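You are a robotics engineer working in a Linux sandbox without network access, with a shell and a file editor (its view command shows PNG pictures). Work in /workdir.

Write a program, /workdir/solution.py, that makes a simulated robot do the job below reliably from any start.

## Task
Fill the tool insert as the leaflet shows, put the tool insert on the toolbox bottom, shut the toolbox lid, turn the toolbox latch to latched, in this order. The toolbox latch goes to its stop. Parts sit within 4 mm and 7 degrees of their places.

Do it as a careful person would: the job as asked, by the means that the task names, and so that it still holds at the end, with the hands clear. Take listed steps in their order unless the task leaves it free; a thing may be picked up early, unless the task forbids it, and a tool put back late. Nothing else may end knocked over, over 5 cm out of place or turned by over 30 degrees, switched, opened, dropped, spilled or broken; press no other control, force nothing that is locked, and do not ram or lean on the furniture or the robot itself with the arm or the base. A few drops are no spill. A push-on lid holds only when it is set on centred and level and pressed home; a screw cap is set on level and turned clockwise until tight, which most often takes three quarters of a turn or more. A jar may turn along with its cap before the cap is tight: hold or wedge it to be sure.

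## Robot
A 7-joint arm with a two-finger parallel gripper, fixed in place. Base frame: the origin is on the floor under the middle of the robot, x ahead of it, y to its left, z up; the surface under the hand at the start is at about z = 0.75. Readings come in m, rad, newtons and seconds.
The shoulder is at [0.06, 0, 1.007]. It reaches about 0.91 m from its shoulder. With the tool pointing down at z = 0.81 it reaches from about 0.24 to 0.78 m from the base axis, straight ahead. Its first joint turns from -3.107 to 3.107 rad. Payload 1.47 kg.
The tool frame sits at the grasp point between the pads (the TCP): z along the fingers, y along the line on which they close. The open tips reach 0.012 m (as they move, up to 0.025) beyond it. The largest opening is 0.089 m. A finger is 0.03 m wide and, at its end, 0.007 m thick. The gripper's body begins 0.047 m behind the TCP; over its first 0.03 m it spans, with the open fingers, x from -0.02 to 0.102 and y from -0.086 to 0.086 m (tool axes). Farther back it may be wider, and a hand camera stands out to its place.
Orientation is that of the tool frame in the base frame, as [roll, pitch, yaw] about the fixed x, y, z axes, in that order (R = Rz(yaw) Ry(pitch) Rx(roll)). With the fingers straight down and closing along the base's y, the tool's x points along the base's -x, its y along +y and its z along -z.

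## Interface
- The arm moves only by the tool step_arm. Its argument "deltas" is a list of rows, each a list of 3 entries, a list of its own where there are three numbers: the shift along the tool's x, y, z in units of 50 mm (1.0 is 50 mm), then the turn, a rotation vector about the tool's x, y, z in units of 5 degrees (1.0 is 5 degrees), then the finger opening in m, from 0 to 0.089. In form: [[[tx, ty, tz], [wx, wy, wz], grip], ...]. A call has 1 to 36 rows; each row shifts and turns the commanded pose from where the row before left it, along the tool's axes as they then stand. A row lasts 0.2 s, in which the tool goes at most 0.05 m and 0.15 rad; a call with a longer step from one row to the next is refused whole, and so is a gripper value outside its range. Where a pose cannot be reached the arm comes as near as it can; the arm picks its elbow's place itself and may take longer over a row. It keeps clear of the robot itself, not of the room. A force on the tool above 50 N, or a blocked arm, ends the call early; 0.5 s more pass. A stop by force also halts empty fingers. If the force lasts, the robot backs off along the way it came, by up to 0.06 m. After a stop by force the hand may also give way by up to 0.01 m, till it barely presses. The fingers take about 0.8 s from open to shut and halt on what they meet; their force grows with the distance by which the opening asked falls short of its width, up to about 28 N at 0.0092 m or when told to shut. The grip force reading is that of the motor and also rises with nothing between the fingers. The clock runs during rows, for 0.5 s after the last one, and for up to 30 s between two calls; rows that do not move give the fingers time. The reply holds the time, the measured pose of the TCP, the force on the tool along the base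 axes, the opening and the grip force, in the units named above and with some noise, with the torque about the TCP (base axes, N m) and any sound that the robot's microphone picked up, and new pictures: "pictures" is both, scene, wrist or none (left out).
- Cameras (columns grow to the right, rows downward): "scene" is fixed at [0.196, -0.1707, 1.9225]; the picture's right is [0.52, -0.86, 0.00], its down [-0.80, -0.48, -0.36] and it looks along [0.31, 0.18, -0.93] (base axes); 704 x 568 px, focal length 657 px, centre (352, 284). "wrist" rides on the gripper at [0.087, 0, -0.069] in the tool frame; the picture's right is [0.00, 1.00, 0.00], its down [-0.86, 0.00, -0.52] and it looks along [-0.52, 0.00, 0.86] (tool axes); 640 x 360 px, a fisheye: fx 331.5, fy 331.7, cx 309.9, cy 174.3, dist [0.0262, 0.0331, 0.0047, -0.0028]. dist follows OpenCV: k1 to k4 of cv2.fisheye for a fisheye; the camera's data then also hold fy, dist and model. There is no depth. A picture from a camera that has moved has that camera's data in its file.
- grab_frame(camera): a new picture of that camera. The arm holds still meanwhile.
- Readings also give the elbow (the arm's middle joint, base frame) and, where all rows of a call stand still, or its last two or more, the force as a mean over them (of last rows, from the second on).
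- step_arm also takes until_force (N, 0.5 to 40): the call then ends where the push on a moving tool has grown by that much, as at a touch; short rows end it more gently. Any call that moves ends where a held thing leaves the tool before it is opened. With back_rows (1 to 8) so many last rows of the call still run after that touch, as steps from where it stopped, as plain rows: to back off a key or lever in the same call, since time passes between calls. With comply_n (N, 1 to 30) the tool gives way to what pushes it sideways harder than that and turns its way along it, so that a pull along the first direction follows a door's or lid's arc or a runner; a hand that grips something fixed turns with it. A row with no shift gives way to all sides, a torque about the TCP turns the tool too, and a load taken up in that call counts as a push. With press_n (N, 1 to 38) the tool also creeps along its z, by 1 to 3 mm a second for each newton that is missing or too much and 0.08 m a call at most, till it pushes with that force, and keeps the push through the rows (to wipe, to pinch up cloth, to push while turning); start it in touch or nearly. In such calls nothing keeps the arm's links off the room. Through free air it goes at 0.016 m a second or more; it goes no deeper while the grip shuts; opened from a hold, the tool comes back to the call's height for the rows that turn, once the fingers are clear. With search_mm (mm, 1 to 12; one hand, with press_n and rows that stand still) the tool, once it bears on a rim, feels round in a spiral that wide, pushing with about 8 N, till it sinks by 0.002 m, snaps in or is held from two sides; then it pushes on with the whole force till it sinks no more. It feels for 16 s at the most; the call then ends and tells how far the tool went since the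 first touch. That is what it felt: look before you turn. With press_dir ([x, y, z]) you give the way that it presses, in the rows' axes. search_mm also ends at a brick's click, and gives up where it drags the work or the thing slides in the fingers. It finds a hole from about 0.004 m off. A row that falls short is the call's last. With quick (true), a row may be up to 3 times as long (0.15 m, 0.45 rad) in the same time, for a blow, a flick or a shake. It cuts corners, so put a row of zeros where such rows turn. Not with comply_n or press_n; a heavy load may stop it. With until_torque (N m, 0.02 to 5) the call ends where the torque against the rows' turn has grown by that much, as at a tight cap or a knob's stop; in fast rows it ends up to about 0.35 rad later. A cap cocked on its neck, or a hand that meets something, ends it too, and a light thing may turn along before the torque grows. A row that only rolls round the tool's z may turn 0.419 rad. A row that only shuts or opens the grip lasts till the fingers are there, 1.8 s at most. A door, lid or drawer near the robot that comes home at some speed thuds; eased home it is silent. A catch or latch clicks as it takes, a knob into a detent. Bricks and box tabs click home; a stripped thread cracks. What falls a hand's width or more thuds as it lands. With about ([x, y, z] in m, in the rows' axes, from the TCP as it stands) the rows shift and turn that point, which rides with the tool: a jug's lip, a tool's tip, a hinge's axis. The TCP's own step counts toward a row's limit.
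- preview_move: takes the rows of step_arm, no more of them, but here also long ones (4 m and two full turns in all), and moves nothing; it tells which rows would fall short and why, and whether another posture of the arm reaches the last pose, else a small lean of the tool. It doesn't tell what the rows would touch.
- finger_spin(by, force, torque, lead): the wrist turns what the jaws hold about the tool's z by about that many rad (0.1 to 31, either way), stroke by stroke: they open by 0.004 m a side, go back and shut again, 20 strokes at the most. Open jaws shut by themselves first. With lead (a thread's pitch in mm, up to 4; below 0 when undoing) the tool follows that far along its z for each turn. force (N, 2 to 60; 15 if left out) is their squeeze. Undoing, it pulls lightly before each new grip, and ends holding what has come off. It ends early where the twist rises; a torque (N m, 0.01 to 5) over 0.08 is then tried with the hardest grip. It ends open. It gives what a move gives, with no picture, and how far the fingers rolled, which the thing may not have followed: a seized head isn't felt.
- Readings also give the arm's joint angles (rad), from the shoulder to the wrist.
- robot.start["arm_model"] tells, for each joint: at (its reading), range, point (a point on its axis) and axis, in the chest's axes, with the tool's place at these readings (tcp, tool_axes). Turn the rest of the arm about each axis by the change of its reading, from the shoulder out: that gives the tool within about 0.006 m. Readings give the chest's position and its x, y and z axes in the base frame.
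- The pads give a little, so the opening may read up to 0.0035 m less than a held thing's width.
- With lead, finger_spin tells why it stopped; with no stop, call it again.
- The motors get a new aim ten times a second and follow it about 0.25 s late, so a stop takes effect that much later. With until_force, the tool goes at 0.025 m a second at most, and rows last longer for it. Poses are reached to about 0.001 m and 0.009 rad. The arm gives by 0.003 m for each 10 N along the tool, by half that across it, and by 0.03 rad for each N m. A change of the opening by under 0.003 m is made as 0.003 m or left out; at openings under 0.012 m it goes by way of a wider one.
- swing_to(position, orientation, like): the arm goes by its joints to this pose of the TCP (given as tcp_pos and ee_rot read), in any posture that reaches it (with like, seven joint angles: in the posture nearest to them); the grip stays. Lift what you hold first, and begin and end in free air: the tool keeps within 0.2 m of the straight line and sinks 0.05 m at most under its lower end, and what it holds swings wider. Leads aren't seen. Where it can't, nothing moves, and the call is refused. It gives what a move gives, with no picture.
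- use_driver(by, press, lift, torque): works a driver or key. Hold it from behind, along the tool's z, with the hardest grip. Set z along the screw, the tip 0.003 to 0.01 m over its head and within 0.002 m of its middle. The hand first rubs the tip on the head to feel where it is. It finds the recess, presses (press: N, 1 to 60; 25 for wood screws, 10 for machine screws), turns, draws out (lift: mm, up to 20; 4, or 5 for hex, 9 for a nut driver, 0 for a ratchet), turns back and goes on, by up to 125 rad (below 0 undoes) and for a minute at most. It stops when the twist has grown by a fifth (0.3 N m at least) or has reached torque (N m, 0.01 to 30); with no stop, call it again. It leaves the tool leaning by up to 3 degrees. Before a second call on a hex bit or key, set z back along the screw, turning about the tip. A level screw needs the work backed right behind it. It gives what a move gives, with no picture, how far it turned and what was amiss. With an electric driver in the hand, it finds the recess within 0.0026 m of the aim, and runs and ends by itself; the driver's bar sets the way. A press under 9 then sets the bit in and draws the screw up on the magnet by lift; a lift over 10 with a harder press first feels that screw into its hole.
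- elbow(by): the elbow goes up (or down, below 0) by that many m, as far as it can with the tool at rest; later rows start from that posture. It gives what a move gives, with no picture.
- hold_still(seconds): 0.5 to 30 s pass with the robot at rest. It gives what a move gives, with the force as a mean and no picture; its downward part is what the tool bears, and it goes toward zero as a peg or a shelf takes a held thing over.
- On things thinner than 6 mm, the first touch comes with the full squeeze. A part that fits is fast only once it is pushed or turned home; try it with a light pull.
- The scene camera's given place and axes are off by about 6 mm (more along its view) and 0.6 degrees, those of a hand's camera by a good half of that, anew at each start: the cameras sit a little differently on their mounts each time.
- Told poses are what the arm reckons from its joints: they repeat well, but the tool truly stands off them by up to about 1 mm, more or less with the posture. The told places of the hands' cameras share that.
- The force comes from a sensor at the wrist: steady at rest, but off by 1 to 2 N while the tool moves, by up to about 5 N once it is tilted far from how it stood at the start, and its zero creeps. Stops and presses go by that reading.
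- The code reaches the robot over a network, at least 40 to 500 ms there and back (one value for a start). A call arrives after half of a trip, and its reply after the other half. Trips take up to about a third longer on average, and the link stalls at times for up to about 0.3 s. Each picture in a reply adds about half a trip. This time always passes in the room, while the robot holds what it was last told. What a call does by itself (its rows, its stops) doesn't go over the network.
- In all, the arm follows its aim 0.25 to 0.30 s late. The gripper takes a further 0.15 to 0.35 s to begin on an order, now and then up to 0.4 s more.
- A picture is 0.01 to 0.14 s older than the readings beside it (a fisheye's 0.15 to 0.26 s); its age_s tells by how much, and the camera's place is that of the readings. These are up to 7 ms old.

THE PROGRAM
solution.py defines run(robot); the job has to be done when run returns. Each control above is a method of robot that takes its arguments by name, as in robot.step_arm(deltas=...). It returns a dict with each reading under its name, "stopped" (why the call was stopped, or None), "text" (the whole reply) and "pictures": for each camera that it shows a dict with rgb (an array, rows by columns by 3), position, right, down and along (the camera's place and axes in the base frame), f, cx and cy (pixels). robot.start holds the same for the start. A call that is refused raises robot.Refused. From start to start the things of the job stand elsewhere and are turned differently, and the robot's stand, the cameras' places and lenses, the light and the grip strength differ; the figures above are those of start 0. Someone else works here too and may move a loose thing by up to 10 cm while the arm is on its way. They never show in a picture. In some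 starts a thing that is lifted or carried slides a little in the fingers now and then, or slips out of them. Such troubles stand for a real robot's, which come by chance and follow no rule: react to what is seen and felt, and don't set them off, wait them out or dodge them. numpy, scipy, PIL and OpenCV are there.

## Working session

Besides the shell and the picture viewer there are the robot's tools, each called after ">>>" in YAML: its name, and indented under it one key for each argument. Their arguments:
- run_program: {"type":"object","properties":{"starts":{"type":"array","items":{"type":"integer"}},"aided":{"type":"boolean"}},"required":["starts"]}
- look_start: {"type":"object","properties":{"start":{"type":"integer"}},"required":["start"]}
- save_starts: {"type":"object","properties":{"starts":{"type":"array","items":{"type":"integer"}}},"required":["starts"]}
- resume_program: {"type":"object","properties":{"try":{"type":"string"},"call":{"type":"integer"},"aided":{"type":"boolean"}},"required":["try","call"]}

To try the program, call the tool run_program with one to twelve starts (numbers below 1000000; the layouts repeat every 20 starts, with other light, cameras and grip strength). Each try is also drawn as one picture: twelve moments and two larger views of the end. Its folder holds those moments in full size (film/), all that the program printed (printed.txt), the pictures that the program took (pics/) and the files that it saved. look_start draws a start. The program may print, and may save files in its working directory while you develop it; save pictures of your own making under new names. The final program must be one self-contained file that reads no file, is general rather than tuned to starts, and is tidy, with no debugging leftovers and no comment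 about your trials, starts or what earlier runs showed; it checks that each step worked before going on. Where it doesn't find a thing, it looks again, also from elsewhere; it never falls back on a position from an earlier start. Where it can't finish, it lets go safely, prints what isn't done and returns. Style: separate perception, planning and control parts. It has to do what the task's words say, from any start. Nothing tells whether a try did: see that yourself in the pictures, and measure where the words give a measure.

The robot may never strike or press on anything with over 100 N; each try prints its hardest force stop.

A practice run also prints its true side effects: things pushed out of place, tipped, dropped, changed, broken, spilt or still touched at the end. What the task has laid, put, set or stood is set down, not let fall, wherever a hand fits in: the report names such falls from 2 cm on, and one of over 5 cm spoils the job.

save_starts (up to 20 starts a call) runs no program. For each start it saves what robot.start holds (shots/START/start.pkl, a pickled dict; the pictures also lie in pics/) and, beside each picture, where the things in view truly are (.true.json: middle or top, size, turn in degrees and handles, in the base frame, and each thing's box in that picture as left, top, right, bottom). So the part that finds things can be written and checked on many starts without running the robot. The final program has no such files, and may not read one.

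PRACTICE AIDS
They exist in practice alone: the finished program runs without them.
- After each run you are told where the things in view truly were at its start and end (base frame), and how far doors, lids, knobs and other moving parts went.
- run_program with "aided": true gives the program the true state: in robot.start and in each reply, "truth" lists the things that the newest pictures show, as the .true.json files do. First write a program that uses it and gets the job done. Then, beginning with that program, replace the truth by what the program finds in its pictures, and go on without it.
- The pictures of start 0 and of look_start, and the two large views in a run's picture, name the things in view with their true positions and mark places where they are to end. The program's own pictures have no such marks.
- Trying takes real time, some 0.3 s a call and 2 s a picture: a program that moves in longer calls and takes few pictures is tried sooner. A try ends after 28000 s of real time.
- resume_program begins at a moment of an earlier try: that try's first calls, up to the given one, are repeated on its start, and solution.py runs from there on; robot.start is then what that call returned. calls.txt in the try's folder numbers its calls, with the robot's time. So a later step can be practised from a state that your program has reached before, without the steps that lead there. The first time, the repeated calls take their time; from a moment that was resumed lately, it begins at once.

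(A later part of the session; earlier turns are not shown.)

```bash
cd /workdir; sed -n 1,330p src/c_planning.py
```

```text
# ======================================================================================
# Planning
# ======================================================================================

class Kinematics:
    """The arm's joints, from the model that the robot gives of itself."""
    LEVER = 150.0           # mm that count as much as one radian of the tool's turn
    STRAIGHT_ELBOW = 0.47

    def __init__(self, start):
        model = start["arm_model"]
        chest = frame(np.transpose(start["chest axes"]), 1000 * np.array(start["chest position"]))
        tool_axes = Rotation.from_matrix(np.transpose(model["tool_axes"])).as_matrix()
        self.given_at = np.array(model["at"])
        self.points = apply(chest, 1000 * np.array(model["point"]))
        self.axes = unit(np.array(model["axis"]) @ chest[:3, :3].T)
        self.tool = chest @ frame(tool_axes, 1000 * np.array(model["tcp"]))
        self.low, self.high = np.array(model["range"]).T
        self.low[3] = self.STRAIGHT_ELBOW
        self.shoulder = self.points[0]

    def forward(self, joints):
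        """The tool's pose, and a point and the direction of each joint's axis."""
        rotation, offset = np.eye(3), np.zeros(3)
        points, axes = [], []
        for point, axis, angle in zip(self.points, self.axes, joints - self.given_at):
            points.append(rotation @ point + offset)
            axes.append(rotation @ axis)
            rotation = rotation @ cv2.Rodrigues(axis * angle)[0]
            offset = points[-1] - rotation @ point
        return frame(rotation, offset) @ self.tool, np.array(points), np.array(axes)

    def _miss(self, joints, goal):
        tool, points, axes = self.forward(joints)
        miss = np.r_[goal[:3, 3] - tool[:3, 3], self.LEVER * turn_vector(goal[:3, :3] @ tool[:3, :3].T)]
        return miss, np.c_[np.cross(axes, tool[:3, 3] - points), self.LEVER * axes].T

    def bearing(self, point):
        return np.arctan2(point[1] - self.shoulder[1], point[0] - self.shoulder[0])

    def margin(self, joints):
        return min(np.min(joints - self.low), np.min(self.high - joints))

    def may_reach(self, goal):
        """A quick test that rules out goals far out of reach."""
        return norm(apply(goal, (0, 0, -247)) - self.shoulder) < 740

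    def nearest(self, goal, joints, swivel):
        """Joints near the given ones that come closest to the goal, and by how much they miss it."""
        joints = np.array(joints, float)
        for _ in range(40):
            miss, jacobian = self._miss(joints, goal)
            liked = np.clip(joints, self.low + 0.2, self.high - 0.2)
            weights = np.where(liked == joints, 0.0, 400.0)
            liked[2], weights[2] = swivel, 0.3
            step = np.linalg.solve(jacobian.T @ jacobian + np.diag(weights + 0.05),
                                   jacobian.T @ miss + weights * (liked - joints))
            joints += step * min(1.0, 0.35 / (np.abs(step).max() + 1e-9))
            if np.abs(step).max() < 1e-3:
                break
        return joints, norm(self._miss(joints, goal)[0])

    def solve(self, goal, swivel=0.0):
        """An elbow-up posture for the goal, clear of the joints' limits, or None."""
        bearing = self.bearing(goal[:3, 3])
        spin = wrap(bearing - np.arctan2(goal[0, 1], -goal[1, 1]))
        found = []
        for last in (spin, spin - np.copysign(2 * np.pi, spin)):
            if abs(last) < np.pi + 0.3:
                joints, miss = self.nearest(goal, (bearing, 0.5, swivel, 1.8, 0.0, 1.3, last), swivel)
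                if miss < 0.5 and self.margin(joints) > 0.13 and abs(joints[2] - swivel) < 0.9:
                    found.append(joints)
        return min(found, key=lambda joints: abs(joints[2] - swivel), default=None)

    def follow(self, joints, poses):
        """The postures that straight moves through these poses lead to, or None."""
        path = []
        for pose in poses:
            for _ in range(30):
                miss, jacobian = self._miss(joints, pose)
                if norm(miss) < 0.3:
                    break
                step = jacobian.T @ np.linalg.solve(jacobian @ jacobian.T + 25 * np.eye(6), miss)
                joints = joints + step * min(1.0, 0.1 / np.abs(step).max())
            if norm(miss) > 0.3 or self.margin(joints) < 0.05:
                return None
            path.append(joints)
        return path


def spheres_at(points, radius):
    return np.c_[points, np.broadcast_to(radius, len(points))]


def moved(pose, spheres):
    return spheres_at(apply(pose, spheres[:, :3]), spheres[:, 3])


def box_surface(bounds, spacing, faces=(0, 1, 2)):
    """Points on those of the box's faces that are square to these axes."""
    points = lattice(*(np.linspace(a, b, int(np.ceil((b - a) / spacing)) + 1) for a, b in bounds.T))
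    return points[((points == bounds[0]) | (points == bounds[1]))[:, faces].any(axis=1)]


def box_top(bounds, spacing):
    return box_surface(box(*bounds.T[:2], bounds[[1, 1], 2]), spacing)


@functools.cache
def spheres_of(thing):
    """Spheres that stand for the thing in its own frame; the large things are padded."""
    if thing.is_socket:
        ring = np.roll(circle(12), 1, axis=1) * (thing.width / 2 - 1)
        return spheres_at(np.vstack([ring + (x, 0, 0) for x in (-11.5, 0, 11.5)]), 1.0)
    if thing in SCREWDRIVERS:
        along = np.arange(thing.profile[0, 0] + 3, thing.profile[-1, 0], 4.0)
        return spheres_at(lattice(along, [0], [0]), thing.radius(along) + 0.3)
    if thing is INSERT:
        pegs = [(*socket.seat[:2, 3], PEG_HEIGHT - 2.5, 2.5) for socket in SOCKETS]
        points = np.vstack([box_top(b, 4.0) for b in INSERT_BOXES] + [box_top(PLATE, 6.0)])
        return np.vstack([spheres_at(points, 0.0), pegs])
    if thing is BOARD:
        return spheres_at(box_top(BOARD_SLAB + [[-1.5, -1.5, 0], [1.5, 1.5, 0]], 5.0), 0.0)
    if thing is LEAFLET:
        return spheres_at(apply(LEAFLET_LEAN, box_top(LEAFLET_CARD, 20.0)), 10.0)
    is_open = thing is OPEN_TOOLBOX
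    points = [box_surface(BOX_BODY, 20.0, (0, 1)), apply(lid_pose(LID_OPEN * is_open), box_surface(LID_BODY, 20.0)),
              box_surface(OPEN_TRAY if is_open else LATCH_SWEEP, 20.0)]
    return spheres_at(np.vstack(points), 10.0)


def box_distance(points, boxes):
    """Signed distances from each box to each point."""
    boxes = np.asarray(boxes)[:, None]
    beyond = np.maximum(boxes[:, :, 0] - points, points - boxes[:, :, 1])
    return norm(np.maximum(beyond, 0), axis=-1) + np.minimum(beyond.max(axis=-1), 0)


def hand_clearance(hand, gap, obstacles, within=45.0):
    """The least distance of the hand from the obstacles, up to `within`."""
    boxes = np.array(hand_boxes(gap))
    local = moved(inv(hand), obstacles)
    pad = within + local[:, 3:]
    near = (local[:, :3] > boxes.min(axis=(0, 1)) - pad) & (local[:, :3] < boxes.max(axis=(0, 1)) + pad)
    local = local[near.all(axis=1)]
    return (box_distance(local[:, :3], boxes) - local[:, 3]).min(initial=within)


def sphere_clearance(spheres, obstacles):
    distances = cdist(spheres[:, :3], obstacles[:, :3]) - spheres[:, 3:] - obstacles[:, 3]
    return min(distances.min(initial=np.inf), (spheres[:, 2] - spheres[:, 3]).min() - TABLE)


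def lowest_point(hand, gap):
    return apply(hand, corners(hand_boxes(gap)))[:, 2].min()


class Scene(dict):
    """The pose at which each thing was last seen."""

    def __init__(self):
        super().__init__()
        self.seated = set()         # the parts that ride in the insert
        self.free_spots = []

    def group(self, thing):
        return [thing, *self.seated] if thing is INSERT else [thing]

    def place(self, thing, pose):
        """Set the thing's pose, and move along what rides in it."""
        for rider in self.group(thing)[1:]:
            self[rider] = pose @ inv(self[thing]) @ self[rider]
        self[thing] = pose

    def on_insert(self, part):
        return part in self and beyond(INSERT, self[part][:3, 3], self.known()) < 0

    def known(self, *without):
        return [(thing, pose) for thing, pose in self.items() if thing not in without]

    def spheres(self, things):
        return np.vstack([np.zeros((0, 4))] + [moved(self[thing], spheres_of(thing)) for thing in things])

    def obstacles(self, without=None):
        return self.spheres([thing for thing in self if thing not in self.group(without)])


# ---- Ways to hold things and places to put them

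HOVER = 70.0
OPEN_TO_TAKE = 9.0
OPEN_TO_LEAVE = 4.0
NUDGE = 1.2             # by how much the fingers may push things aside where there is no other way
ROLLS = (0, -5, 5, -10, 10, -15, 15)
STRAIGHT_DOWN = np.array([(0, 0, HOVER), (0, 0, 25), (0, 0, 0)])
UNDER_THE_HANDLE = np.array([(-6, 0, HOVER), (-6, 0, 25), (-6, 0, 17), (0, 0, 13), (0, 0, 0)])
PAST_THE_TRAY = np.array([(-3, 0, 150), (-3, 0, 100), (-3, 0, 62), (0, 0, 46), (0, 0, 0)])


@dataclass
class Errand:
    """A thing's way from where it is to one of several places."""
    thing: Thing
    holds: list             # (cost, the thing's pose in the hand)
    places: list            # (cost, the thing's pose on the carrier)
    carrier: Thing = None   # None for the table
    way_in: np.ndarray = None       # offsets from the place, along the carrier's axes, from the hover down
    by_the_ends: bool = False       # whether the fingers close along the thing instead of across it

    @property
    def width(self):
        return SOCKET_LENGTH if self.by_the_ends else self.thing.width


def hold(pose, point, hand, gap, depth):
    """How a thing at this pose lies in a hand, turned so, whose lowest corner is `depth` under the point."""
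    hand = shift(*point) @ hand @ shift(z=-finger_tip(gap))
    return inv(shift(z=point[2] - depth - lowest_point(hand, gap)) @ hand) @ pose


def bite(part, held):
    """Over how many millimetres the pads reach past the axis where the part is thickest."""
    along = np.arange(*part.profile[[0, -1], 0])
    thick = along[part.radius(along) > part.profile[:, 1].max() - 0.4]
    x, _, z = apply(held, lattice(thick, [0], [0])).T
    return np.count_nonzero((np.abs(x) < 14) & (z < finger_tip(part.width) - 1.5))


def level_holds(part, pitches, slides, shallow=(3.5, 2.5)):
    """Holds across a part that lies along the x axis."""
    pose, holds = frame(part.rests[-1][:3, :3]), []
    height = apply(part.rests[-1], (part.grip_at, 0, 0))[2] - TABLE
    depths = {min(8.0, height - spare) for spare in (1.5, 3.0)} | set(shallow)
    for heading, pitch, slide, depth in itertools.product((0, np.pi), pitches, slides, depths):
        held = hold(pose, apply(pose, (part.grip_at + slide, 0, 0)), hand_pose(heading, pitch * DEG), part.width, depth)
        cost = abs(pitch / 10) ** 1.5 + (slide / 8) ** 2 + 2 * (max(depths) - depth) ** 0.5 + 0.5 * (heading == 0)
        if bite(part, held) >= 3:
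            holds.append((cost + 8 / bite(part, held), held))
    return holds


def upright_holds(socket):
    """Holds round a standing socket in which the pads reach well past its top."""
    pose = axis_pose((0, 0, 0), 0.0, np.pi / 2)
    holds = [((pitch / 10) ** 2 + (slide / 6) ** 2 + ((15 - depth) / 3.5) ** 2,
              hold(pose, (slide, 0, 12.5), hand_pose(0.0, pitch * DEG), socket.width, depth))
             for pitch, slide, depth in itertools.product((0, -10, 10, 20), (0, -6, 6, 10), (15.0, 11.0, 7.0))]
    return [(cost, held) for cost, held in holds if apply(held, (12.5, 0, 0))[2] < finger_tip(socket.width) - 4]


def end_holds(socket):
    """Holds on the two ends of a socket that lies along the x axis; pitched, the pads put only a corner down."""
    radius, holds = socket.width / 2, []
    rim = np.roll(circle(24), 1, axis=1) * (radius - 1.5)
    for heading, pitch, slide, depth in itertools.product((np.pi / 2, -np.pi / 2), (0, 30, -30), (0, -0.5, 0.5, -1, 1),
                                                          (radius - 2, 2.0, -2.5)):
        held = hold(np.eye(4), (0, slide * (18 - radius), 0), hand_pose(heading, pitch * DEG), SOCKET_LENGTH, depth)
        x, _, z = apply(held, rim).T
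        covered = np.mean((np.abs(x) < 15) & (z < finger_tip(SOCKET_LENGTH) - 1))
        if covered > 0.3:
            holds.append((abs(pitch) / 20 + slide ** 2 + 8 * (1 - covered), held))
    return holds


def tilting_holds(socket, hex_up):
    """Holds that leave the hand clear of the table with the socket lying, and standing hex end up or down."""
    pose = turn(z=0.0 if hex_up else np.pi)
    return [(cost, hold(pose, (slide, 0, 0), hand_pose(np.pi, pitch * DEG), socket.width, socket.width / 2 - 1.5))
            for cost, slide, pitch in ((0.0, -2.0, 63), (1.0, -0.7, 55))]


def handle_holds():
    """Holds on the insert's handle; a deep one leaves it room to slide."""
    return [(abs(pitch) / 10 + (21 - depth) / 3,
             hold(np.eye(4), HANDLE.mean(axis=0), hand_pose(heading, pitch * DEG), INSERT.width, depth))
            for heading, pitch, depth in itertools.product((np.pi / 2, -np.pi / 2), (0, -10, 10, 20), (21, 17, 12))]


def pinched(held):
    """The pose that a part takes once the flat pads have drawn its axis into their middle plane."""
    axis = unit(held[:3, 0] * (1, 0, 1))
    side = np.array([0.0, -np.copysign(1.0, axis[0]), 0.0])
    return frame(np.c_[axis, side, np.cross(axis, side)], held[:3, 3] * (1, 0, 1))


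def stances(thing, pose, rolls=(0,)):
    """The pose, turned about the thing's axis in the ways that leave it the same, with their costs."""
    if thing.is_socket and stands(pose):
        return [(0.0, pose @ turn(x=spin)) for spin in np.arange(0, 360, 15) * DEG]
    return [(3 * (roll / 10) ** 2, pose @ turn(x=roll * DEG)) for roll in rolls]


def seat_errand(part):
    holds = upright_holds(part) if part.is_socket else level_holds(part, (0, -10, 10, -20, 20, 30), (0, -8, 8))
    return Errand(part, holds, [(0.0, part.seat)], INSERT, UNDER_THE_HANDLE if part is TESTER else STRAIGHT_DOWN)


def stow_errand():
    places = [(0.0, shift(2, 0, BOX_FLOOR + PLATE_TOP) @ turn(z=side * np.pi / 2)) for side in (1, -1)]
    return Errand(INSERT, handle_holds(), places, OPEN_TOOLBOX, PAST_THE_TRAY)


# ---- The hand's paths at the lid and the latch, in the toolbox's frame

OPEN_AT_TOOLBOX = 48.0


def on_lid_tab(angle):
    """The hand as it pinches the lid's tab; it pitches so as to stay clear of the lid and the table."""
    pitch = np.interp(angle, (0, 65 * DEG, LID_OPEN), (80 * DEG, 100 * DEG, 45 * DEG))
    return shift(*apply(lid_pose(angle), (-150.8, 0, 4.5))) @ hand_pose(0.0, pitch) @ shift(12.5, 0, -21.5)


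def lid_arc():
    """The lid's way from open to shut; it is eased home."""
    return [on_lid_tab(angle * DEG) for angle in np.r_[np.arange(120, 5, -2.5), np.arange(5, -0.1, -0.5)]]


def drawn_back(hand):
    return hand @ shift(z=-40)


def latch_lift():
    """The pinch that swings the hanging latch out."""
    pinch = shift(*apply(turn(y=8 * DEG), (0, 0, -24))) @ hand_pose(0.0, 70 * DEG) @ shift(-4, 0, -18)
    return [shift(*LATCH_PIVOT) @ turn(y=angle * DEG) @ pinch for angle in range(0, 61, 3)]


def latch_push():
    """The path on which the shut fingers push the latch up from below."""
```

```bash
cd /workdir; sed -n 330,620p src/c_planning.py
```

```text
    """The path on which the shut fingers push the latch up from below."""
    return [shift(*LATCH_PIVOT) @ shift(x, 0, z) @ hand_pose(0.0, 70 * DEG) @ shift(-15.5, 0, -25)
            for x, z in ((-55, -29), (-12, -29), (-13, -22), (-14, -15), (-17, -5), (-18, 4), (-55, -6))]


def latch_twist():
    """The pinch that twists the latch over its catch to its stop, without pushing the box."""
    pinch = shift(z=12) @ hand_pose(0.0, 4 * DEG) @ shift(-15.5, 0, -24.5)
    return [shift(*LATCH_PIVOT) @ turn(y=-angle * DEG) @ pinch for angle in range(47, -8, -2)]


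class Planner:
    def __init__(self, kinematics, scene):
        self.kinematics = kinematics
        self.scene = scene
        self.times_chosen = collections.Counter()

    def arm_clearance(self, joints, obstacles):
        tool, points, _ = self.kinematics.forward(joints)
        wrist = apply(tool, lattice([0], [0], (-170, -210, -247)))
        return sphere_clearance(spheres_at(np.vstack([wrist, np.linspace(points[5], points[3], 9)]), 48.0), obstacles)

    def clearance(self, joints, gap, obstacles, load=None):
        """Least distance of the arm, the hand and what it holds from all else."""
        hand = self.kinematics.forward(joints)[0]
        least = min(hand_clearance(hand, gap, obstacles), lowest_point(hand, gap) - TABLE,
                    self.arm_clearance(joints, obstacles))
        return least if load is None else min(least, sphere_clearance(moved(hand, load), obstacles))

    def posture(self, poses, obstacles, swivel=0.0):
        """Joints for the first pose from which straight moves lead through the others, or None."""
        joints = self.kinematics.solve(poses[0], swivel)
        path = None if joints is None else self.kinematics.follow(joints, poses)
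        return joints if path is not None and all(self.arm_clearance(q, obstacles) > 5 for q in path) else None

    def easy_postures(self, poses, obstacles):
        """Postures for the first pose from which straight moves lead through the others, the easiest first."""
        rated = []
        for swivel in (0.0, 0.3, -0.3, 0.6, -0.6, 0.9, -0.9):
            joints = self.posture(poses, obstacles, swivel)
            if joints is not None:
                path = self.kinematics.follow(joints, poses)
                margin = min(0.45, *map(self.kinematics.margin, path))
                rated.append((0.02 * np.abs(np.diff(path, axis=0)).sum() + 0.05 * abs(swivel) - margin, joints))
        return [joints for _, joints in sorted(rated, key=lambda option: option[0])]

    def route(self, start, goal, gap, held=None):
        """Postures to go through from start to goal, as low as is safe."""
        obstacles, load = self.scene.obstacles(without=held), None
        ends = [self.kinematics.forward(q)[0] for q in (start, goal)]
        if held is not None:
            load = moved(inv(ends[0]), self.scene.spheres(self.scene.group(held)))
            load = load[::len(load) // 250 + 1]
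        at_ends = [self.clearance(q, gap, obstacles, load) for q in (start, goal)]

        def raised(joints, level):
            hand = self.kinematics.forward(joints)[0]
            inward = unit((self.kinematics.shoulder - hand[:3, 3]) * (1, 1, 0))
            for retreat in (0, 25, 50, 100) if level > hand[2, 3] + 5 else ():
                above = shift(*(retreat * inward + (level - hand[2, 3]) * UP)) @ hand
                found, miss = self.kinematics.nearest(above, joints, joints[2])
                if miss < 1 and self.kinematics.margin(found) > 0.1:
                    return found
            return joints

        def spare_room(postures):
            """Clearance beyond what is asked: 25 mm, less close to the two ends."""
            least = np.inf
            for a, b in zip(postures, postures[1:]):
                for joints in np.linspace(a, b, int(np.abs((b - a) * (8, 8, 5, 5, 3, 3, 2)).max() * 4) + 3)[1:]:
                    hand = self.kinematics.forward(joints)[0]
                    asked = min(25.0, *(room - 3 + 0.15 * norm((hand - end)[:2, 3])
                                        for room, end in zip(at_ends, ends)))
                    least = min(least, self.clearance(joints, gap, obstacles, load) - asked)
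                    if least < -20:
                        return least
            return least

        options = []
        for level in (0, 840, 870, 910, 960, 1020, 1080, 1150):
            postures = [start, raised(start, level), raised(goal, level), goal]
            postures = [start] + [b for a, b in zip(postures, postures[1:]) if a is not b]
            options.append((spare_room(postures), level, postures[1:]))
            if options[-1][0] >= 0:
                break
        return max(options, key=lambda option: option[:2])[2]

    def level_carry(self, start, postures, held):
        """The hand's poses on a route, set so that the thing held in this way stays level."""
        poses = []
        for a, b in zip([start, *postures], postures):
            for joints in np.linspace(a, b, int(np.abs(b - a).max() / 0.15) + 2)[1:]:
                poses.append(level_frame(self.kinematics.forward(joints)[0] @ held) @ inv(held))
        return poses

    def viewpoint(self, target, distance, heading, pitches, gap, held=None, shunned=()):
        """A hand pose and posture from which the camera can safely look at the target, or None.

        It keeps near to the distance, the heading and the first pitches, and looks along none of the shunned ways.
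        """
        obstacles, options = self.scene.obstacles(without=held), []
        for side, (rank, pitch), stretch in itertools.product(range(-160, 181, 20), enumerate(pitches), (1, 1.25, 1.5)):
            hand = hand_pose(heading + side * DEG, pitch * DEG)
            hand[:3, 3] = target - apply(hand, CAMERA_AT + stretch * distance * CAMERA_LOOKS)
            nearest = min((norm(way - hand[:3, :3] @ CAMERA_LOOKS) for way in shunned), default=1.0)
            if self.kinematics.may_reach(hand) and lowest_point(hand, gap) > TABLE + 35:
                options.append((abs(side) / 30 + 0.3 * rank + 8 * (stretch - 1) + 30 * max(0.0, 0.5 - nearest), hand))
        for _, hand in sorted(options, key=lambda option: option[0]):
            joints = self.posture([hand], obstacles) if hand_clearance(hand, gap, obstacles) > 20 else None
            if joints is not None:
                return hand, joints
        return None

    def close_looks(self, thing):
        """The (target, distance, heading, pitches) of two views that together tell the thing's pose well."""
        pose = self.scene[thing]
        target, heading = pose[:3, 3], heading_of(pose)
        if thing is OPEN_TOOLBOX:
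            return [(apply(pose, (45, 0, 115)), 290, heading, pitches) for pitches in ((31, 20, 45), (65, 55, 45))]
        if thing is SHUT_TOOLBOX:
            return [(apply(pose, (-40, 0, 100)), 280, heading, pitches) for pitches in ((45, 55, 31), (75, 65, 55))]
        if thing.is_socket and not stands(pose):
            return [(target, 160, heading + side, (-10, 0, 10)) for side in (0, np.pi)]
        if thing.is_socket or thing is BOARD:
            distance, pitches = (170, (5, 13, 57, 66)) if thing.is_socket else (210, (-5, 5, 15, 57))
            return [(target, distance, self.kinematics.bearing(target) + side * DEG, pitches) for side in (70, -70)]
        return [(target, 230 if thing is INSERT else 190, heading + side * DEG, (5, 15, 31, 57)) for side in (90, -90)]

    def looks_at_pegs(self):
        pose = self.scene[INSERT]
        return [(apply(pose, (84, 0, 15)), 200, heading_of(pose) + side * DEG, (0, 8, 15)) for side in (-45, 45)]

    def carrier_pose(self, errand):
        return self.scene[errand.carrier] if errand.carrier else np.eye(4)

    def way_down(self, errand, hand):
        """The hand's poses from the hover down to this one, with the errand's thing in it."""
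        return [shift(*self.carrier_pose(errand)[:3, :3] @ offset) @ hand for offset in errand.way_in]

    def way_to_place(self, errand, place, held):
        return self.way_down(errand, self.carrier_pose(errand) @ place @ inv(held))

    def way_to_grasp(self, errand, grasp):
        """The empty hand's poses from the hover down to this grasp, which is given in the thing's frame."""
        return [shift(z=height) @ self.scene[errand.thing] @ grasp for height in (errand.way_in[0, 2], 25, 0)]

    @staticmethod
    def _crowding(way, gap, obstacles, give=0.0):
        """The cost of coming down this way, by how little room it leaves."""
        room = np.inf if lowest_point(way[-1], gap) + give > TABLE + 0.4 else -np.inf
        for hand in way[::-1]:
            if room + give >= 0.3:
                room = min(room, hand_clearance(hand, gap, obstacles, within=3.5))
        return np.inf if room + give < 0.3 else 0.8 * (3.5 - room) ** 2

    def _cheapest(self, options, width, slack, obstacles, limit, give):
        """Of the (cost, choice, way), the (cost with crowding, choice) that is least and in reach, or None.

        The fingers come down open by `slack` more than the width, and must be able to close to it.
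        """
        rated = [(cost + self._crowding(way, width + slack, obstacles, give), cost, choice, way)
                 for cost, choice, way in options if cost < limit and self.kinematics.may_reach(way[-1])]
        best = None
        for at_least, cost, choice, way in sorted(rated, key=lambda option: option[0]):
            if at_least < limit and hand_clearance(way[-1], width, obstacles) + give > 0:
                steps = np.concatenate([np.linspace(a, b, 8) for a, b in zip(way, way[1:])])
                cost += self._crowding(steps, width + slack, obstacles, give)
                if cost < limit and self.posture(way, obstacles) is not None:
                    best, limit = (cost, choice), cost - 0.05
        return best

    def place_for(self, errand, held, give=0.0, limit=np.inf):
        """The (cost, place) that suits a thing held so, or None. The fingers may nudge things by `give`."""
        options = [(cost, stance, self.way_to_place(errand, stance, held))
                   for cost, place in errand.places for _, stance in stances(errand.thing, place)]
        return self._cheapest(options, errand.width, OPEN_TO_LEAVE, self.scene.obstacles(errand.thing), limit, give)

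    def grasp_for(self, errand, give=0.0):
        """The best (grasp in the thing's frame, hold) from which the errand can be done, or None.

        A hold gets dearer each time it is chosen, so that one that doesn't work isn't repeated for ever.
        """
        thing, best, least = errand.thing, None, np.inf
        pose, obstacles = self.scene[thing], self.scene.obstacles(thing)
        turns = stances(thing, pose, (0,) if thing is INSERT else ROLLS)
        for cost, held in sorted(errand.holds, key=lambda option: option[0]) if errand.places else ():
            cost += 0.5 * self.times_chosen[held.tobytes()] ** 2
            grasps = [(extra, inv(pose) @ stance @ inv(held)) for extra, stance in turns]
            options = [(extra, grasp, self.way_to_grasp(errand, grasp)) for extra, grasp in grasps]
            take = self._cheapest(options, errand.width, OPEN_TO_TAKE, obstacles, least - cost, give)
            put = take and self.place_for(errand, held, give, least - cost - take[0])
            if put:
                best, least = (take[1], held), cost + take[0] + put[0]
        return best

    def first_doable(self, errands):
        """The first of the errands that has a grasp, and that grasp; failing that, one with a hair less room."""
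        for give, batch in zip((0.0, NUDGE), itertools.tee(errands)):
            for errand in batch:
                found = self.grasp_for(errand, give)
                if found:
                    self.times_chosen[found[1].tobytes()] += 1
                    return errand, found[0]
        return None, None

    def table_errand(self, part, holds, rests, by_the_ends=False):
        """To a free spot of the table, in one of these rests; a lying part lies square to the arm."""
        others = self.scene.obstacles(part)
        spots = [spot for spot in self.scene.free_spots if cdist([spot], others[:, :3]).min() > 95]
        spots.sort(key=lambda spot: norm(spot - self.scene[part][:3, 3]))
        places = [(0.0, shift(*spot[:2]) @ turn(z=self.kinematics.bearing(spot) + side * DEG) @ rest)
                  for spot in spots[:4] for rest in rests for side in ((90,) if stands(rest) else (90, -90))]
        return Errand(part, holds, places, None, STRAIGHT_DOWN, by_the_ends)

    def errands_aside(self, thing):
        """The ways to bring a thing, as it stands or lies, to where there is more room."""
        pose = self.scene[thing]
        if thing is INSERT:
            others = self.scene.obstacles(INSERT)
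            places = [shift(*way) @ pose for way in np.vstack([45 * circle(8), 90 * circle(8)])]
            rooms = [cdist(apply(place, box_top(PLATE, 10.0)), others[:, :3]).min() for place in places]
            places = [(100 / room, place) for room, place in zip(rooms, places) if room > 20]
            yield Errand(INSERT, handle_holds(), places, None, STRAIGHT_DOWN)
        elif stands(pose):
            flip = turn(z=np.pi * (rise_of(pose) < 0))
            holds = [(cost, held @ flip) for cost, held in upright_holds(thing)]
            yield self.table_errand(thing, holds, [thing.rests[0] @ flip])
        else:
            holds = level_holds(thing, range(-45, 46, 15), range(-18, 19, 6), shallow=(3.5, 2.0))
            yield self.table_errand(thing, holds, thing.rests[-1:])
            if thing.is_socket:
                yield self.table_errand(thing, end_holds(thing), thing.rests[-1:], by_the_ends=True)

    def blockers(self, part):
        """The loose things that keep the fingers off the part, first those of the grasp that needs fewest moved."""
        scene = self.scene
        loose = [other for other in PARTS if other in scene and other is not part]
        if not scene.on_insert(part):
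            loose = [other for other in loose if other not in scene.seated] + [INSERT]
        spheres = {thing: scene.spheres(scene.group(thing)) for thing in loose}
        fixed = scene.spheres(set(scene).difference([part], *map(scene.group, loose)))
        options = []
        for errand in self.errands_aside(part):
            gap = errand.width + OPEN_TO_TAKE
            for (_, held), (_, stance) in itertools.product(errand.holds, stances(part, scene[part], ROLLS)):
                way = [shift(z=height) @ stance @ inv(held) for height in (HOVER, 25, 12, 0)]
                if self._crowding(way, gap, fixed) < np.inf:
                    things = [thing for thing in loose if self._crowding(way, gap, spheres[thing]) == np.inf]
                    if things not in options and self.posture(way, fixed) is not None:
                        options.append(things)
        return dict.fromkeys(thing for option in sorted(options, key=len) for thing in option)

    def own_errand(self, part):
        """The part's next errand on its way to its seat. A socket has to be stood hex end up first."""
        pose = self.scene[part]
        if not part.is_socket or rise_of(pose) > np.pi / 4:
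            return seat_errand(part)
        if stands(pose):
            return self.table_errand(part, tilting_holds(part, hex_up=False), part.rests[1:])
        return self.table_errand(part, tilting_holds(part, hex_up=True), part.rests[:1])

    def for_the_sake_of(self, part, errand):
        """The errand with only those places after which the part's own errand can be done."""
        before, places = self.scene[errand.thing], []
        for cost, place in errand.places:
            self.scene.place(errand.thing, place)
            if self.grasp_for(self.own_errand(part)):
                places.append((cost, place))
        self.scene.place(errand.thing, before)
        return replace(errand, places=places)

    def errands_for(self, part):
        """What may be done next to bring the part to its seat, in order of preference.

        Failing its own errand, room is made: on the insert, round the insert, then round the part.
        """
        scene = self.scene
        yield self.own_errand(part)
        if scene.on_insert(part):
            for errand in self.errands_aside(part):
                yield from (self.for_the_sake_of(part, errand), errand)
        for stray in PARTS:
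            if stray not in (part, *scene.seated) and scene.on_insert(stray):
                yield from self.errands_aside(stray)
        if not scene.on_insert(part):
            for errand in itertools.chain(self.errands_aside(part), self.errands_aside(INSERT)):
                yield self.for_the_sake_of(part, errand)
        for thing in self.blockers(part):
            yield from self.errands_aside(thing)
```

```bash
cd /workdir; cp -r src src_old12; grep -n "def finger_tip" -A42 src/a_models.py; grep -n "LEAFLET\|BOX_BODY\|LID_BODY\|OPEN_TRAY\|^PLATE\|HANDLE" src/a_models.py; cat dev/w24.py dev/w26.py | head -80
```

```text
351:def finger_tip(gap):
352-    """How far the finger tips reach beyond the TCP at this opening."""
353-    return 25.0 - max(gap / 2 - 6.0, 0.0) ** 2 / 114.0
354-
355-
356-def finger_boxes(gap):
357-    tip, inner = finger_tip(gap), gap / 2
358-    steps = ((7.0, tip), (12.5, tip - 10), (32.0, tip - 37), (52.0, tip - 53))
359-    return [box((-15.5, 15.5), (side * inner, side * (inner + thick)), (-80, end))
360-            for thick, end in steps for side in (1, -1)]
361-
362-
363-def hand_boxes(gap):
364-    return finger_boxes(gap) + [box((-37, 37), (-51, 51), (-150, -47)),
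365-                                box((30, 106), (-22, 22), (-150, -63)),
366-                                box((-56, -33), (-20, 20), (-150, -82))]
367-
368-
211:PLATE_TOP = 3.5
247:PLATE = box((-114, 114), (-50.5, 50.5), (-PLATE_TOP, 0))
248:HANDLE = box((47.3, 59.3), (-16, 16), (42, 60.5))
249:WALLS = (HANDLE, box((50.5, 55.5), (-16, 16), (0, 42)), box((50.5, 55.5), (-50.5, 50.5), (0, 20)),
288:LEAFLET_LEAN = turn(y=-60 * DEG)
289:LEAFLET_CARD = box((0, 297), (-210, 210), (-1, 1))
290:LEAFLET = Thing("leaflet", [Piece(apply(LEAFLET_LEAN, corners([LEAFLET_CARD])), "white")],
291:                [("white", 1.0, apply(LEAFLET_LEAN, lattice((8, 50), np.linspace(-200, 200, 9), [0]))),
296:BOX_BODY = box((-61.8, 80), (-138.4, 138.4), (0, 95))
301:LID_BODY = box((-147.3, -5.5), (-137.3, 137.3), (0, 45))
304:OPEN_TRAY = box((52, 120), (-130, 130), (100, 134))
__name__='x'
exec(open('/workdir/dev/w17.py').read())
for run,i,part in (('030_start184',233,SOCKETS[1]),('030_start180',489,SOCKETS[5]),('030_start188',197,SOCKETS[1])):
    pl,L=state_at(run,i); sc=pl.scene; print(run)
    for k in range(6):
        t0=time.time(); er,gr=pl.first_doable(pl.errands_for(part))
        if er is None: print('STUCK'); break
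        h=inv(gr) if er.thing is INSERT or er.by_the_ends else pinched(inv(gr))
        sc.seated.discard(er.thing); place=pl.carrier_pose(er)@pl.place_for(er,h,2.0)[1]
        print('  ',er.thing.name,er.by_the_ends,len(er.holds),'room %.1f'%hand_clearance(sc[er.thing]@gr,er.width+9,sc.obstacles(er.thing)),sc[er.thing][:3,3],'->',place[:3,3],'%.0fs'%(time.time()-t0))
        sc.place(er.thing,place)
        if er.carrier is INSERT: break
# w26.py RUN call partword : why no grasp
__name__='x'
exec(open('/workdir/dev/w17.py').read())
pl,L=state_at(sys.argv[1],int(sys.argv[2])); sc=pl.scene; part=[p for p in PARTS if p.name.startswith(sys.argv[3])][0]
T=L[int(sys.argv[2])]['truth']
for t,p in sc.items():
    if t not in sc.seated: print(t.name,p[:3,3],'%.0f %.0f'%(heading_of(p)/DEG,rise_of(p)/DEG),'true',T.get(NAMES.get(t),{}).get('centre'),T.get(NAMES.get(t),{}).get('tilt'),'| insert',apply(inv(sc[INSERT]),p[:3,3]).round(),'box',apply(inv(sc[OPEN_TOOLBOX]),p[:3,3]).round())
print('seated',[t.name[:6] for t in sc.seated],'blockers',[t.name for t in pl.blockers(part)])
for e in (pl.own_errand(part),*pl.errands_aside(part)):
    rows=[]
    for c,held in e.holds:
        for _,stc in stances(part,sc[part],ROLLS):
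            way=[shift(z=h)@stc@inv(held) for h in (70,25,0)]
            rooms={t.name[:6]:float(round(min(hand_clearance(w,e.width+9,sc.spheres([t]),3.5) for w in way),1)) for t in sc if t is not part}
            rows.append((min(rooms.values()),{k:v for k,v in rooms.items() if v<1},way,round(lowest_point(way[-1],e.width+9)-750,1)))
    rows.sort(key=lambda r:-r[0]); ok=[r for r in rows if r[0]>0.3 and r[3]>0.4]
    print('   ',len(rows),'clear',len(ok),'may_reach',sum(pl.kinematics.may_reach(r[2][-1]) for r in ok),'posture',sum(pl.posture(r[2],sc.obstacles(part)) is not None for r in ok),'places',len(e.places),sum(pl.place_for(e,h) is not None for c,h in e.holds[:45]),[r[1] for r in rows if pl.kinematics.may_reach(r[2][-1])][:2])
```

```bash
cd /workdir; cat dev/w16.py; cat dev/w17.py; cat dev/env2.py; ls runs | tail -15
```

```text
# the planner's choices at each 'take' of past runs: old source against new
exec(open('/workdir/dev/env2.py').read())
import glob,time
old={}; exec(''.join(open('/workdir/src_old10/'+f).read() for f in ('a_models.py','b_perception.py','c_planning.py')),old)
OT={t.name:t for t in (*old['PARTS'],old['INSERT'],old['BOARD'],old['LEAFLET'],old['OPEN_TOOLBOX'])}; OT['toolbox']=old['OPEN_TOOLBOX']
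n=same=0
for r in sorted(glob.glob('/workdir/runs/028_*')):
    F=list(fits_of(r[14:])); last=None
    for f in F:
        if f['who']=='keep_up_with' and f['e']['tag'].startswith('take') and f['thing']!='tool insert' and f['ok'] and (last is None or f['e']['i']>last+3):
            last=f['e']['i']; pl,th=planner_at(f)
            sc=old['Scene'](); sc.update({OT[t.name]:p for t,p in pl.scene.items()}); sc.seated={OT[t.name] for t in pl.scene.seated}; sc.free_spots=pl.scene.free_spots
            po=old['Planner'](pl.kinematics,sc); t0=time.time()
            a=pl.first_doable(pl.errands_for(th)); dt=time.time()-t0; b=po.first_doable(po.errands_for(OT[th.name])); n+=1
            if a[1] is None or b[1] is None or not np.allclose(a[1],b[1]): print(r[14:],last,th.name,a[0] and a[0].thing.name,b[0] and b[0].thing.name,a[1] is not None and a[1][:3,3].round(1),b[1] is not None and b[1][:3,3].round(1),'%.1fs'%dt)
            else: same+=1
print(n,same)
exec(open('/workdir/dev/env2.py').read())
def state_at(run,i):
    L=load_log(run); st=[e['state'] for e in L[:i+1] if 'state' in e][-1]
    sc=Scene()
    for n,s,p in st['known']: sc[thing_of(n,s)]=p
    sc.seated={THINGS[n] for n in st['seated']}; sc.free_spots=st['spots']
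    return Planner(Kinematics(L[0]['r']),sc),L
if __name__=='__main__':
    pl,L=state_at('030_start180',489); sc=pl.scene
    for t,p in sc.items(): print(t.name,p[:3,3],'%.0f %.0f'%(heading_of(p)/DEG,rise_of(p)/DEG),t in sc.seated)
    part=SOCKETS[-1]
    er=next(pl.errands_for(part))
    print(len(er.places),[p[:3,3] for c,p in er.places[::24]])
    obs=sc.obstacles(part)
    for c,held in er.holds:
        for e2,stc in stances(part,sc[part],(0,-5,5)):
            way=[shift(z=h)@stc@inv(held) for h in (70,25,0)]
            print('take',c,e2,pl._crowding(way,er.width+9,obs),pl.posture(way,obs) is not None,pl.kinematics.may_reach(way[-1]),{t.name[:6]:float(round(min(hand_clearance(w,er.width+9,sc.spheres([t]),30) for w in way),1)) for t in sc if t in (INSERT,BOARD,OPEN_TOOLBOX,LEAFLET)}, pl.kinematics.solve(way[0]))
        print('put',pl.place_for(er,held))
exec(open('/workdir/dev/env.py').read())
THINGS={t.name:t for t in (*PARTS,INSERT,BOARD,LEAFLET,OPEN_TOOLBOX)}
THINGS['toolbox']=OPEN_TOOLBOX
def thing_of(n,shut=False): return SHUT_TOOLBOX if shut else THINGS[n]
def fits_of(run):
    L=load_log(run)
    for e in L:
        for f in e.get('fits',[]):
            f['e']=e; f['L']=L; f['run']=run; yield f
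def unpack(f):
    cam=Camera(); cam.mount=f['mount'].copy(); cam.gains=f['gains']
    return thing_of(f['thing'],f['shut']),[view(f['L'][i],cam) for i in f['views']],[(thing_of(n,s),p) for n,s,p in f['known']]

def planner_at(f):
    L=f['L']; sc=Scene()
    for n,s,p in f['known']: sc[thing_of(n,s)]=p
    th=thing_of(f['thing'],f['shut']); sc[th]=f['pose']
    st=[e['state'] for e in L[:f['e']['i']+1] if 'state' in e][-1]
    sc.seated={THINGS[n] for n in st['seated']}-{th}; sc.free_spots=st['spots']
    return Planner(Kinematics(L[0]['r']),sc),th
030_start185
030_start187
030_start188
030_start190
030_start194
031_start180
031_start184
031_start188
031_start191
031_start192
031_start193
031_start194
031_start195
031_start196
031_start199
```

```bash
cd /workdir; cat dev/env.py dev/hooks.py | head -120; cat dev/tr.py; grep -n "white" runs/031_start193/p.txt 2>/dev/null | head -5; ls runs/031_start193
```

```text
import sys,time
sys.path.insert(0,'/workdir/dev')
from data import *
exec(''.join(open('/workdir/src/'+f).read() for f in ('a_models.py','b_perception.py','c_planning.py')))
exec(open('/workdir/dev/truthlib.py').read())
np.set_printoptions(precision=2,suppress=True,linewidth=170)
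RUNS=['012_start2','012_start17']+['013_start%d'%i for i in (24,39,21,23,27,28,31,38)]
def hand_of(e): return frame(Rotation.from_euler('xyz',e['r']['ee_rot']).as_matrix(),1000*np.array(e['r']['tcp_pos']))
def view(e,cam): 
    v=View(pic(e),cam,hand_of(e),1000*e['r']['finger_gap']); v.e=e; return v
def setup(run,verbose=False,cal=True):
    L=load_log(run); E=[e for e in L if 'file' in e]; cam=Camera(); cam.balance([pic(e) for e in E if e['tag']=='survey'][:3])
    T=true_poses([e for e in E if e['tag']=='cal'][0]['truth'])
    if not cal: return E,cam,T
    V=[view(e,cam) for e in E if e['tag']=='cal']
    f=fit_outline(INSERT,T[INSERT],V,(20,20,0.5,0,0,0.3),14,mount_leeway=(4,4,4,.01,.01,.01))
    if verbose: print(run,cam.gains,np.array(f.support),f.samples,apply(inv(T[INSERT]),f.pose[:3,3]),round(wrap(heading_of(f.pose)-heading_of(T[INSERT]))/DEG,2),'mount',cam.mount[:3,3],turn_vector(cam.mount)/DEG)
    T[INSERT]=f.pose
    return E,cam,T
def views(E,cam,t): return [view(e,cam) for e in E if e['tag']==t]
def err(P,Q): return np.r_[apply(inv(Q),P[:3,3]),wrap(heading_of(P)-heading_of(Q))/DEG]
def show(v,g=0.7): return (255*np.clip(v.image/1.1,0,1)**g).astype(np.uint8)
def ortho(v,F,xr,yr,res):
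    xs=np.arange(xr[0],xr[1],res); ys=np.arange(yr[1],yr[0],-res)
    P=apply(F,np.stack(np.broadcast_arrays(xs[None],ys[:,None],0),-1))
    return v.sample(v.project(P))
def to8(im,g=0.7): return (255*np.clip(im/1.1,0,1)**g).astype(np.uint8)
def ruled(im,xr,yr,res,step=10):
    im=im.copy()
    for x in np.arange(np.ceil(xr[0]/step),xr[1]/step):
        u=int(round((x*step-xr[0])/res)); im[::6,min(u,im.shape[1]-1)]=(255,0,0); cv2.putText(im,'%d'%round(x*step),(u+2,12),0,0.4,(0,0,0),3);cv2.putText(im,'%d'%round(x*step),(u+2,12),0,0.4,(255,255,0),1)
    for y in np.arange(np.ceil(yr[0]/step),yr[1]/step):
        u=int(round((yr[1]-y*step)/res)); im[min(u,im.shape[0]-1),::6]=(255,0,0); cv2.putText(im,'%d'%round(y*step),(2,u-2),0,0.4,(0,0,0),3);cv2.putText(im,'%d'%round(y*step),(2,u-2),0,0.4,(255,255,0),1)
    return im
def overlay(v,items,known=(),scale=3,pad=14,reach=2.0,full=False):
    im=cv2.resize(show(v),None,fx=scale,fy=scale,interpolation=cv2.INTER_CUBIC); U=[]
    for model,pose in items:
        o=visible_outline(model,pose,v,[k for k in known if k[0] is not model])
        if len(o)==0: continue
        n,off,ok=find_edges(v,o,reach); u=v.project(o[:,0]); U.append(u)
        for a,f,k in zip(u,off,ok): cv2.circle(im,tuple(int(round(x)) for x in (a+0.5)*scale-0.5),1,(0,255,0) if k and abs(f)<1.2 else (255,0,0),-1)
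    if full or not U: return im
    u=np.vstack(U); lo=(np.maximum(u.min(0)-pad,0)*scale).astype(int); hi=((u.max(0)+pad)*scale).astype(int)
    return im[lo[1]:hi[1],lo[0]:hi[0]]

# ---- dev hooks
np.set_printoptions(precision=1,suppress=True,linewidth=200)
JOB=[None]; QUIET=[0]
def _d(a,b,axes=None):
    axes=level_frame(a) if axes is None else axes
    return np.r_[(b[:3,3]-a[:3,3])@axes[:3,:3], turn_vector(b@inv(a))@axes[:3,:3]/DEG]
def _pk(known): return [(t.name,t is SHUT_TOOLBOX,p) for t,p in known]
_track=track
def track(thing,guess,views,leeway,reach=8.0,known=(),axes=None,least=0.5):
    import sys
    if QUIET[0]: return _track(thing,guess,views,leeway,reach,known,axes,least)
    who=sys._getframe(1).f_code.co_name
    keep=[]; global fit_outline; _f=fit_outline
    def spy(*a,**k):
        keep.append(_f(*a,**k)); return keep[-1]
    fit_outline=spy
    try: f=_track(thing,guess,views,leeway,reach,known,axes,least)
    finally: fit_outline=_f
    g=keep[0] if keep else None
    if views: LOG[-1].setdefault('fits',[]).append(dict(who=who,thing=thing.name,shut=thing is SHUT_TOOLBOX,guess=guess,pose=g and g.pose,support=g and g.support,strain=g and g.strain,colour=g and g.colour,ok=f is not None,leeway=leeway,axes=axes,views=[v.index for v in views],mount=views[0].camera.mount.copy(),gains=views[0].camera.gains,known=_pk(known)))
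    dbg('  fit',who[:7],thing.name[:10],'ok' if f else 'FAIL',*(() if g is None else (np.round(100*np.array(g.support)).astype(int),'c%.2f'%g.colour,'s%.1f'%g.strain,_d(guess,g.pose,axes))))
    return f
_detect=detect
def detect(thing,views,area,known):
    t=time.time(); QUIET[0]+=1
    try: f=_detect(thing,views,area,known)
    finally: QUIET[0]-=1
    LOG[-1].setdefault('detects',[]).append(dict(thing=thing.name,shut=thing is SHUT_TOOLBOX,pose=f and f.pose,area=area,views=[v.index for v in views],mount=views[0].camera.mount.copy(),gains=views[0].camera.gains,known=_pk(known)))
    dbg('  detect',thing.name[:10],*(['NONE'] if f is None else (np.round(100*np.array(f.support)).astype(int),'c%.2f'%f.colour,'s%.1f'%f.strain,f.pose[:3,3],'%d/%d'%(heading_of(f.pose)/DEG,rise_of(f.pose)/DEG))),'%.1fs'%(time.time()-t)); return f
_hex=hex_evidence
def hex_evidence(socket,pose,view):
    e=_hex(socket,pose,view); dbg('  hex',socket.name[:6],'%d/%d'%(heading_of(pose)/DEG,rise_of(pose)/DEG),'%.2f'%e); return e
_View=View
class View(_View):
    def __init__(s,picture,*a):
        _View.__init__(s,picture,*a); s.index=picture.get('index')
def _wrap(cls,name):
    f=getattr(cls,name)
    def g(self,*a,**k):
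        JOB[0]=self; tag(name+' '+' '.join(getattr(x,'name','') or getattr(getattr(x,'thing',None),'name','') for x in a))
        if name in('seat','fill_insert','stow_insert','shut_lid','turn_latch'):
            LOG[-1]['state']=dict(step=name,mount=self.camera.mount.copy(),gains=self.camera.gains,known=_pk(self.scene.known()),seated=[t.name for t in self.scene.seated],spots=self.scene.free_spots,opening=self.arm.opening)
        dbg('==',TAG[0],'@%d'%(len(LOG)-1), self.carried.name if self.carried else '')
        try: return f(self,*a,**k)
        except Setback as e:
            if not hasattr(e,'said'): e.said=1; dbg('!! SETBACK',e,'@%d'%(len(LOG)-1))
            raise
    setattr(cls,name,g)
for _n in ('find','take','put','back_off','put_aside','lead'): _wrap(Worker,_n)
for _n in ('survey','learn_camera_mount','take_stock','seat','fill_insert','stow_insert','shut_lid','turn_latch'): _wrap(Job,_n)
_tab=tab_is_covered
def tab_is_covered(pose,views):
    dbg('  tab',[colour_share(view,"lid",apply(pose,SHUT_TAB),()).mean().round(2) for view in views]); return _tab(pose,views)
exec(open('/workdir/dev/env2.py').read())
# tr.py RUN from to word : calls with the truth of a thing in the hand's frame
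L=load_log(sys.argv[1])
for e in L[int(sys.argv[2]):int(sys.argv[3])+1]:
    r=e['r']
    if 'tcp_pos' not in r: continue
    H=hand_of(e); t=[t for t in r.get('truth',[]) if sys.argv[4] in t['name'] and 'centre' in t]
    print(e['i'],e['call'][:5],'t%.0f'%r['t'],H[:3,3].round(1),'p%.0f'%(np.arctan2(H[2,0],-H[2,2])/DEG),'F',r['wrist_force'],'g%.1f'%(1000*r['finger_gap']),'G',r['grasp_force'],'STOP' if r['stopped'] else '',r.get('heard') or '',*[(np.round(1000*np.array(x['centre'])),apply(inv(H),1000*np.array(x['centre'])).round(1),x.get('tilt',x.get('angle'))) for x in t[:1]])
42:  detect white sock [80 89] c0.50 s0.7 [642.7 -42.1 771.5] 172/90 26.6s
289:  fit fit_nea white sock ok [82 88] c0.58 s0.9 [-0.9 -0.4  1.   0.   0.   0. ]
337:  fit fit_nea white sock ok [74] c0.79 s0.0 [-0.3  0.4 -0.   0.   0.   0. ]
386:  fit fit_nea white sock ok [79] c0.42 s0.0 [ 0.1 -0.2 -0.   0.   0.   0. ]
429:  fit fit_nea white sock ok [75 74] c0.59 s0.2 [-0.2  0.8  0.5  0.   0.   0. ]
calls.txt
film
film.png
log.pkl
p.txt
pics
printed.txt
solution.py
```

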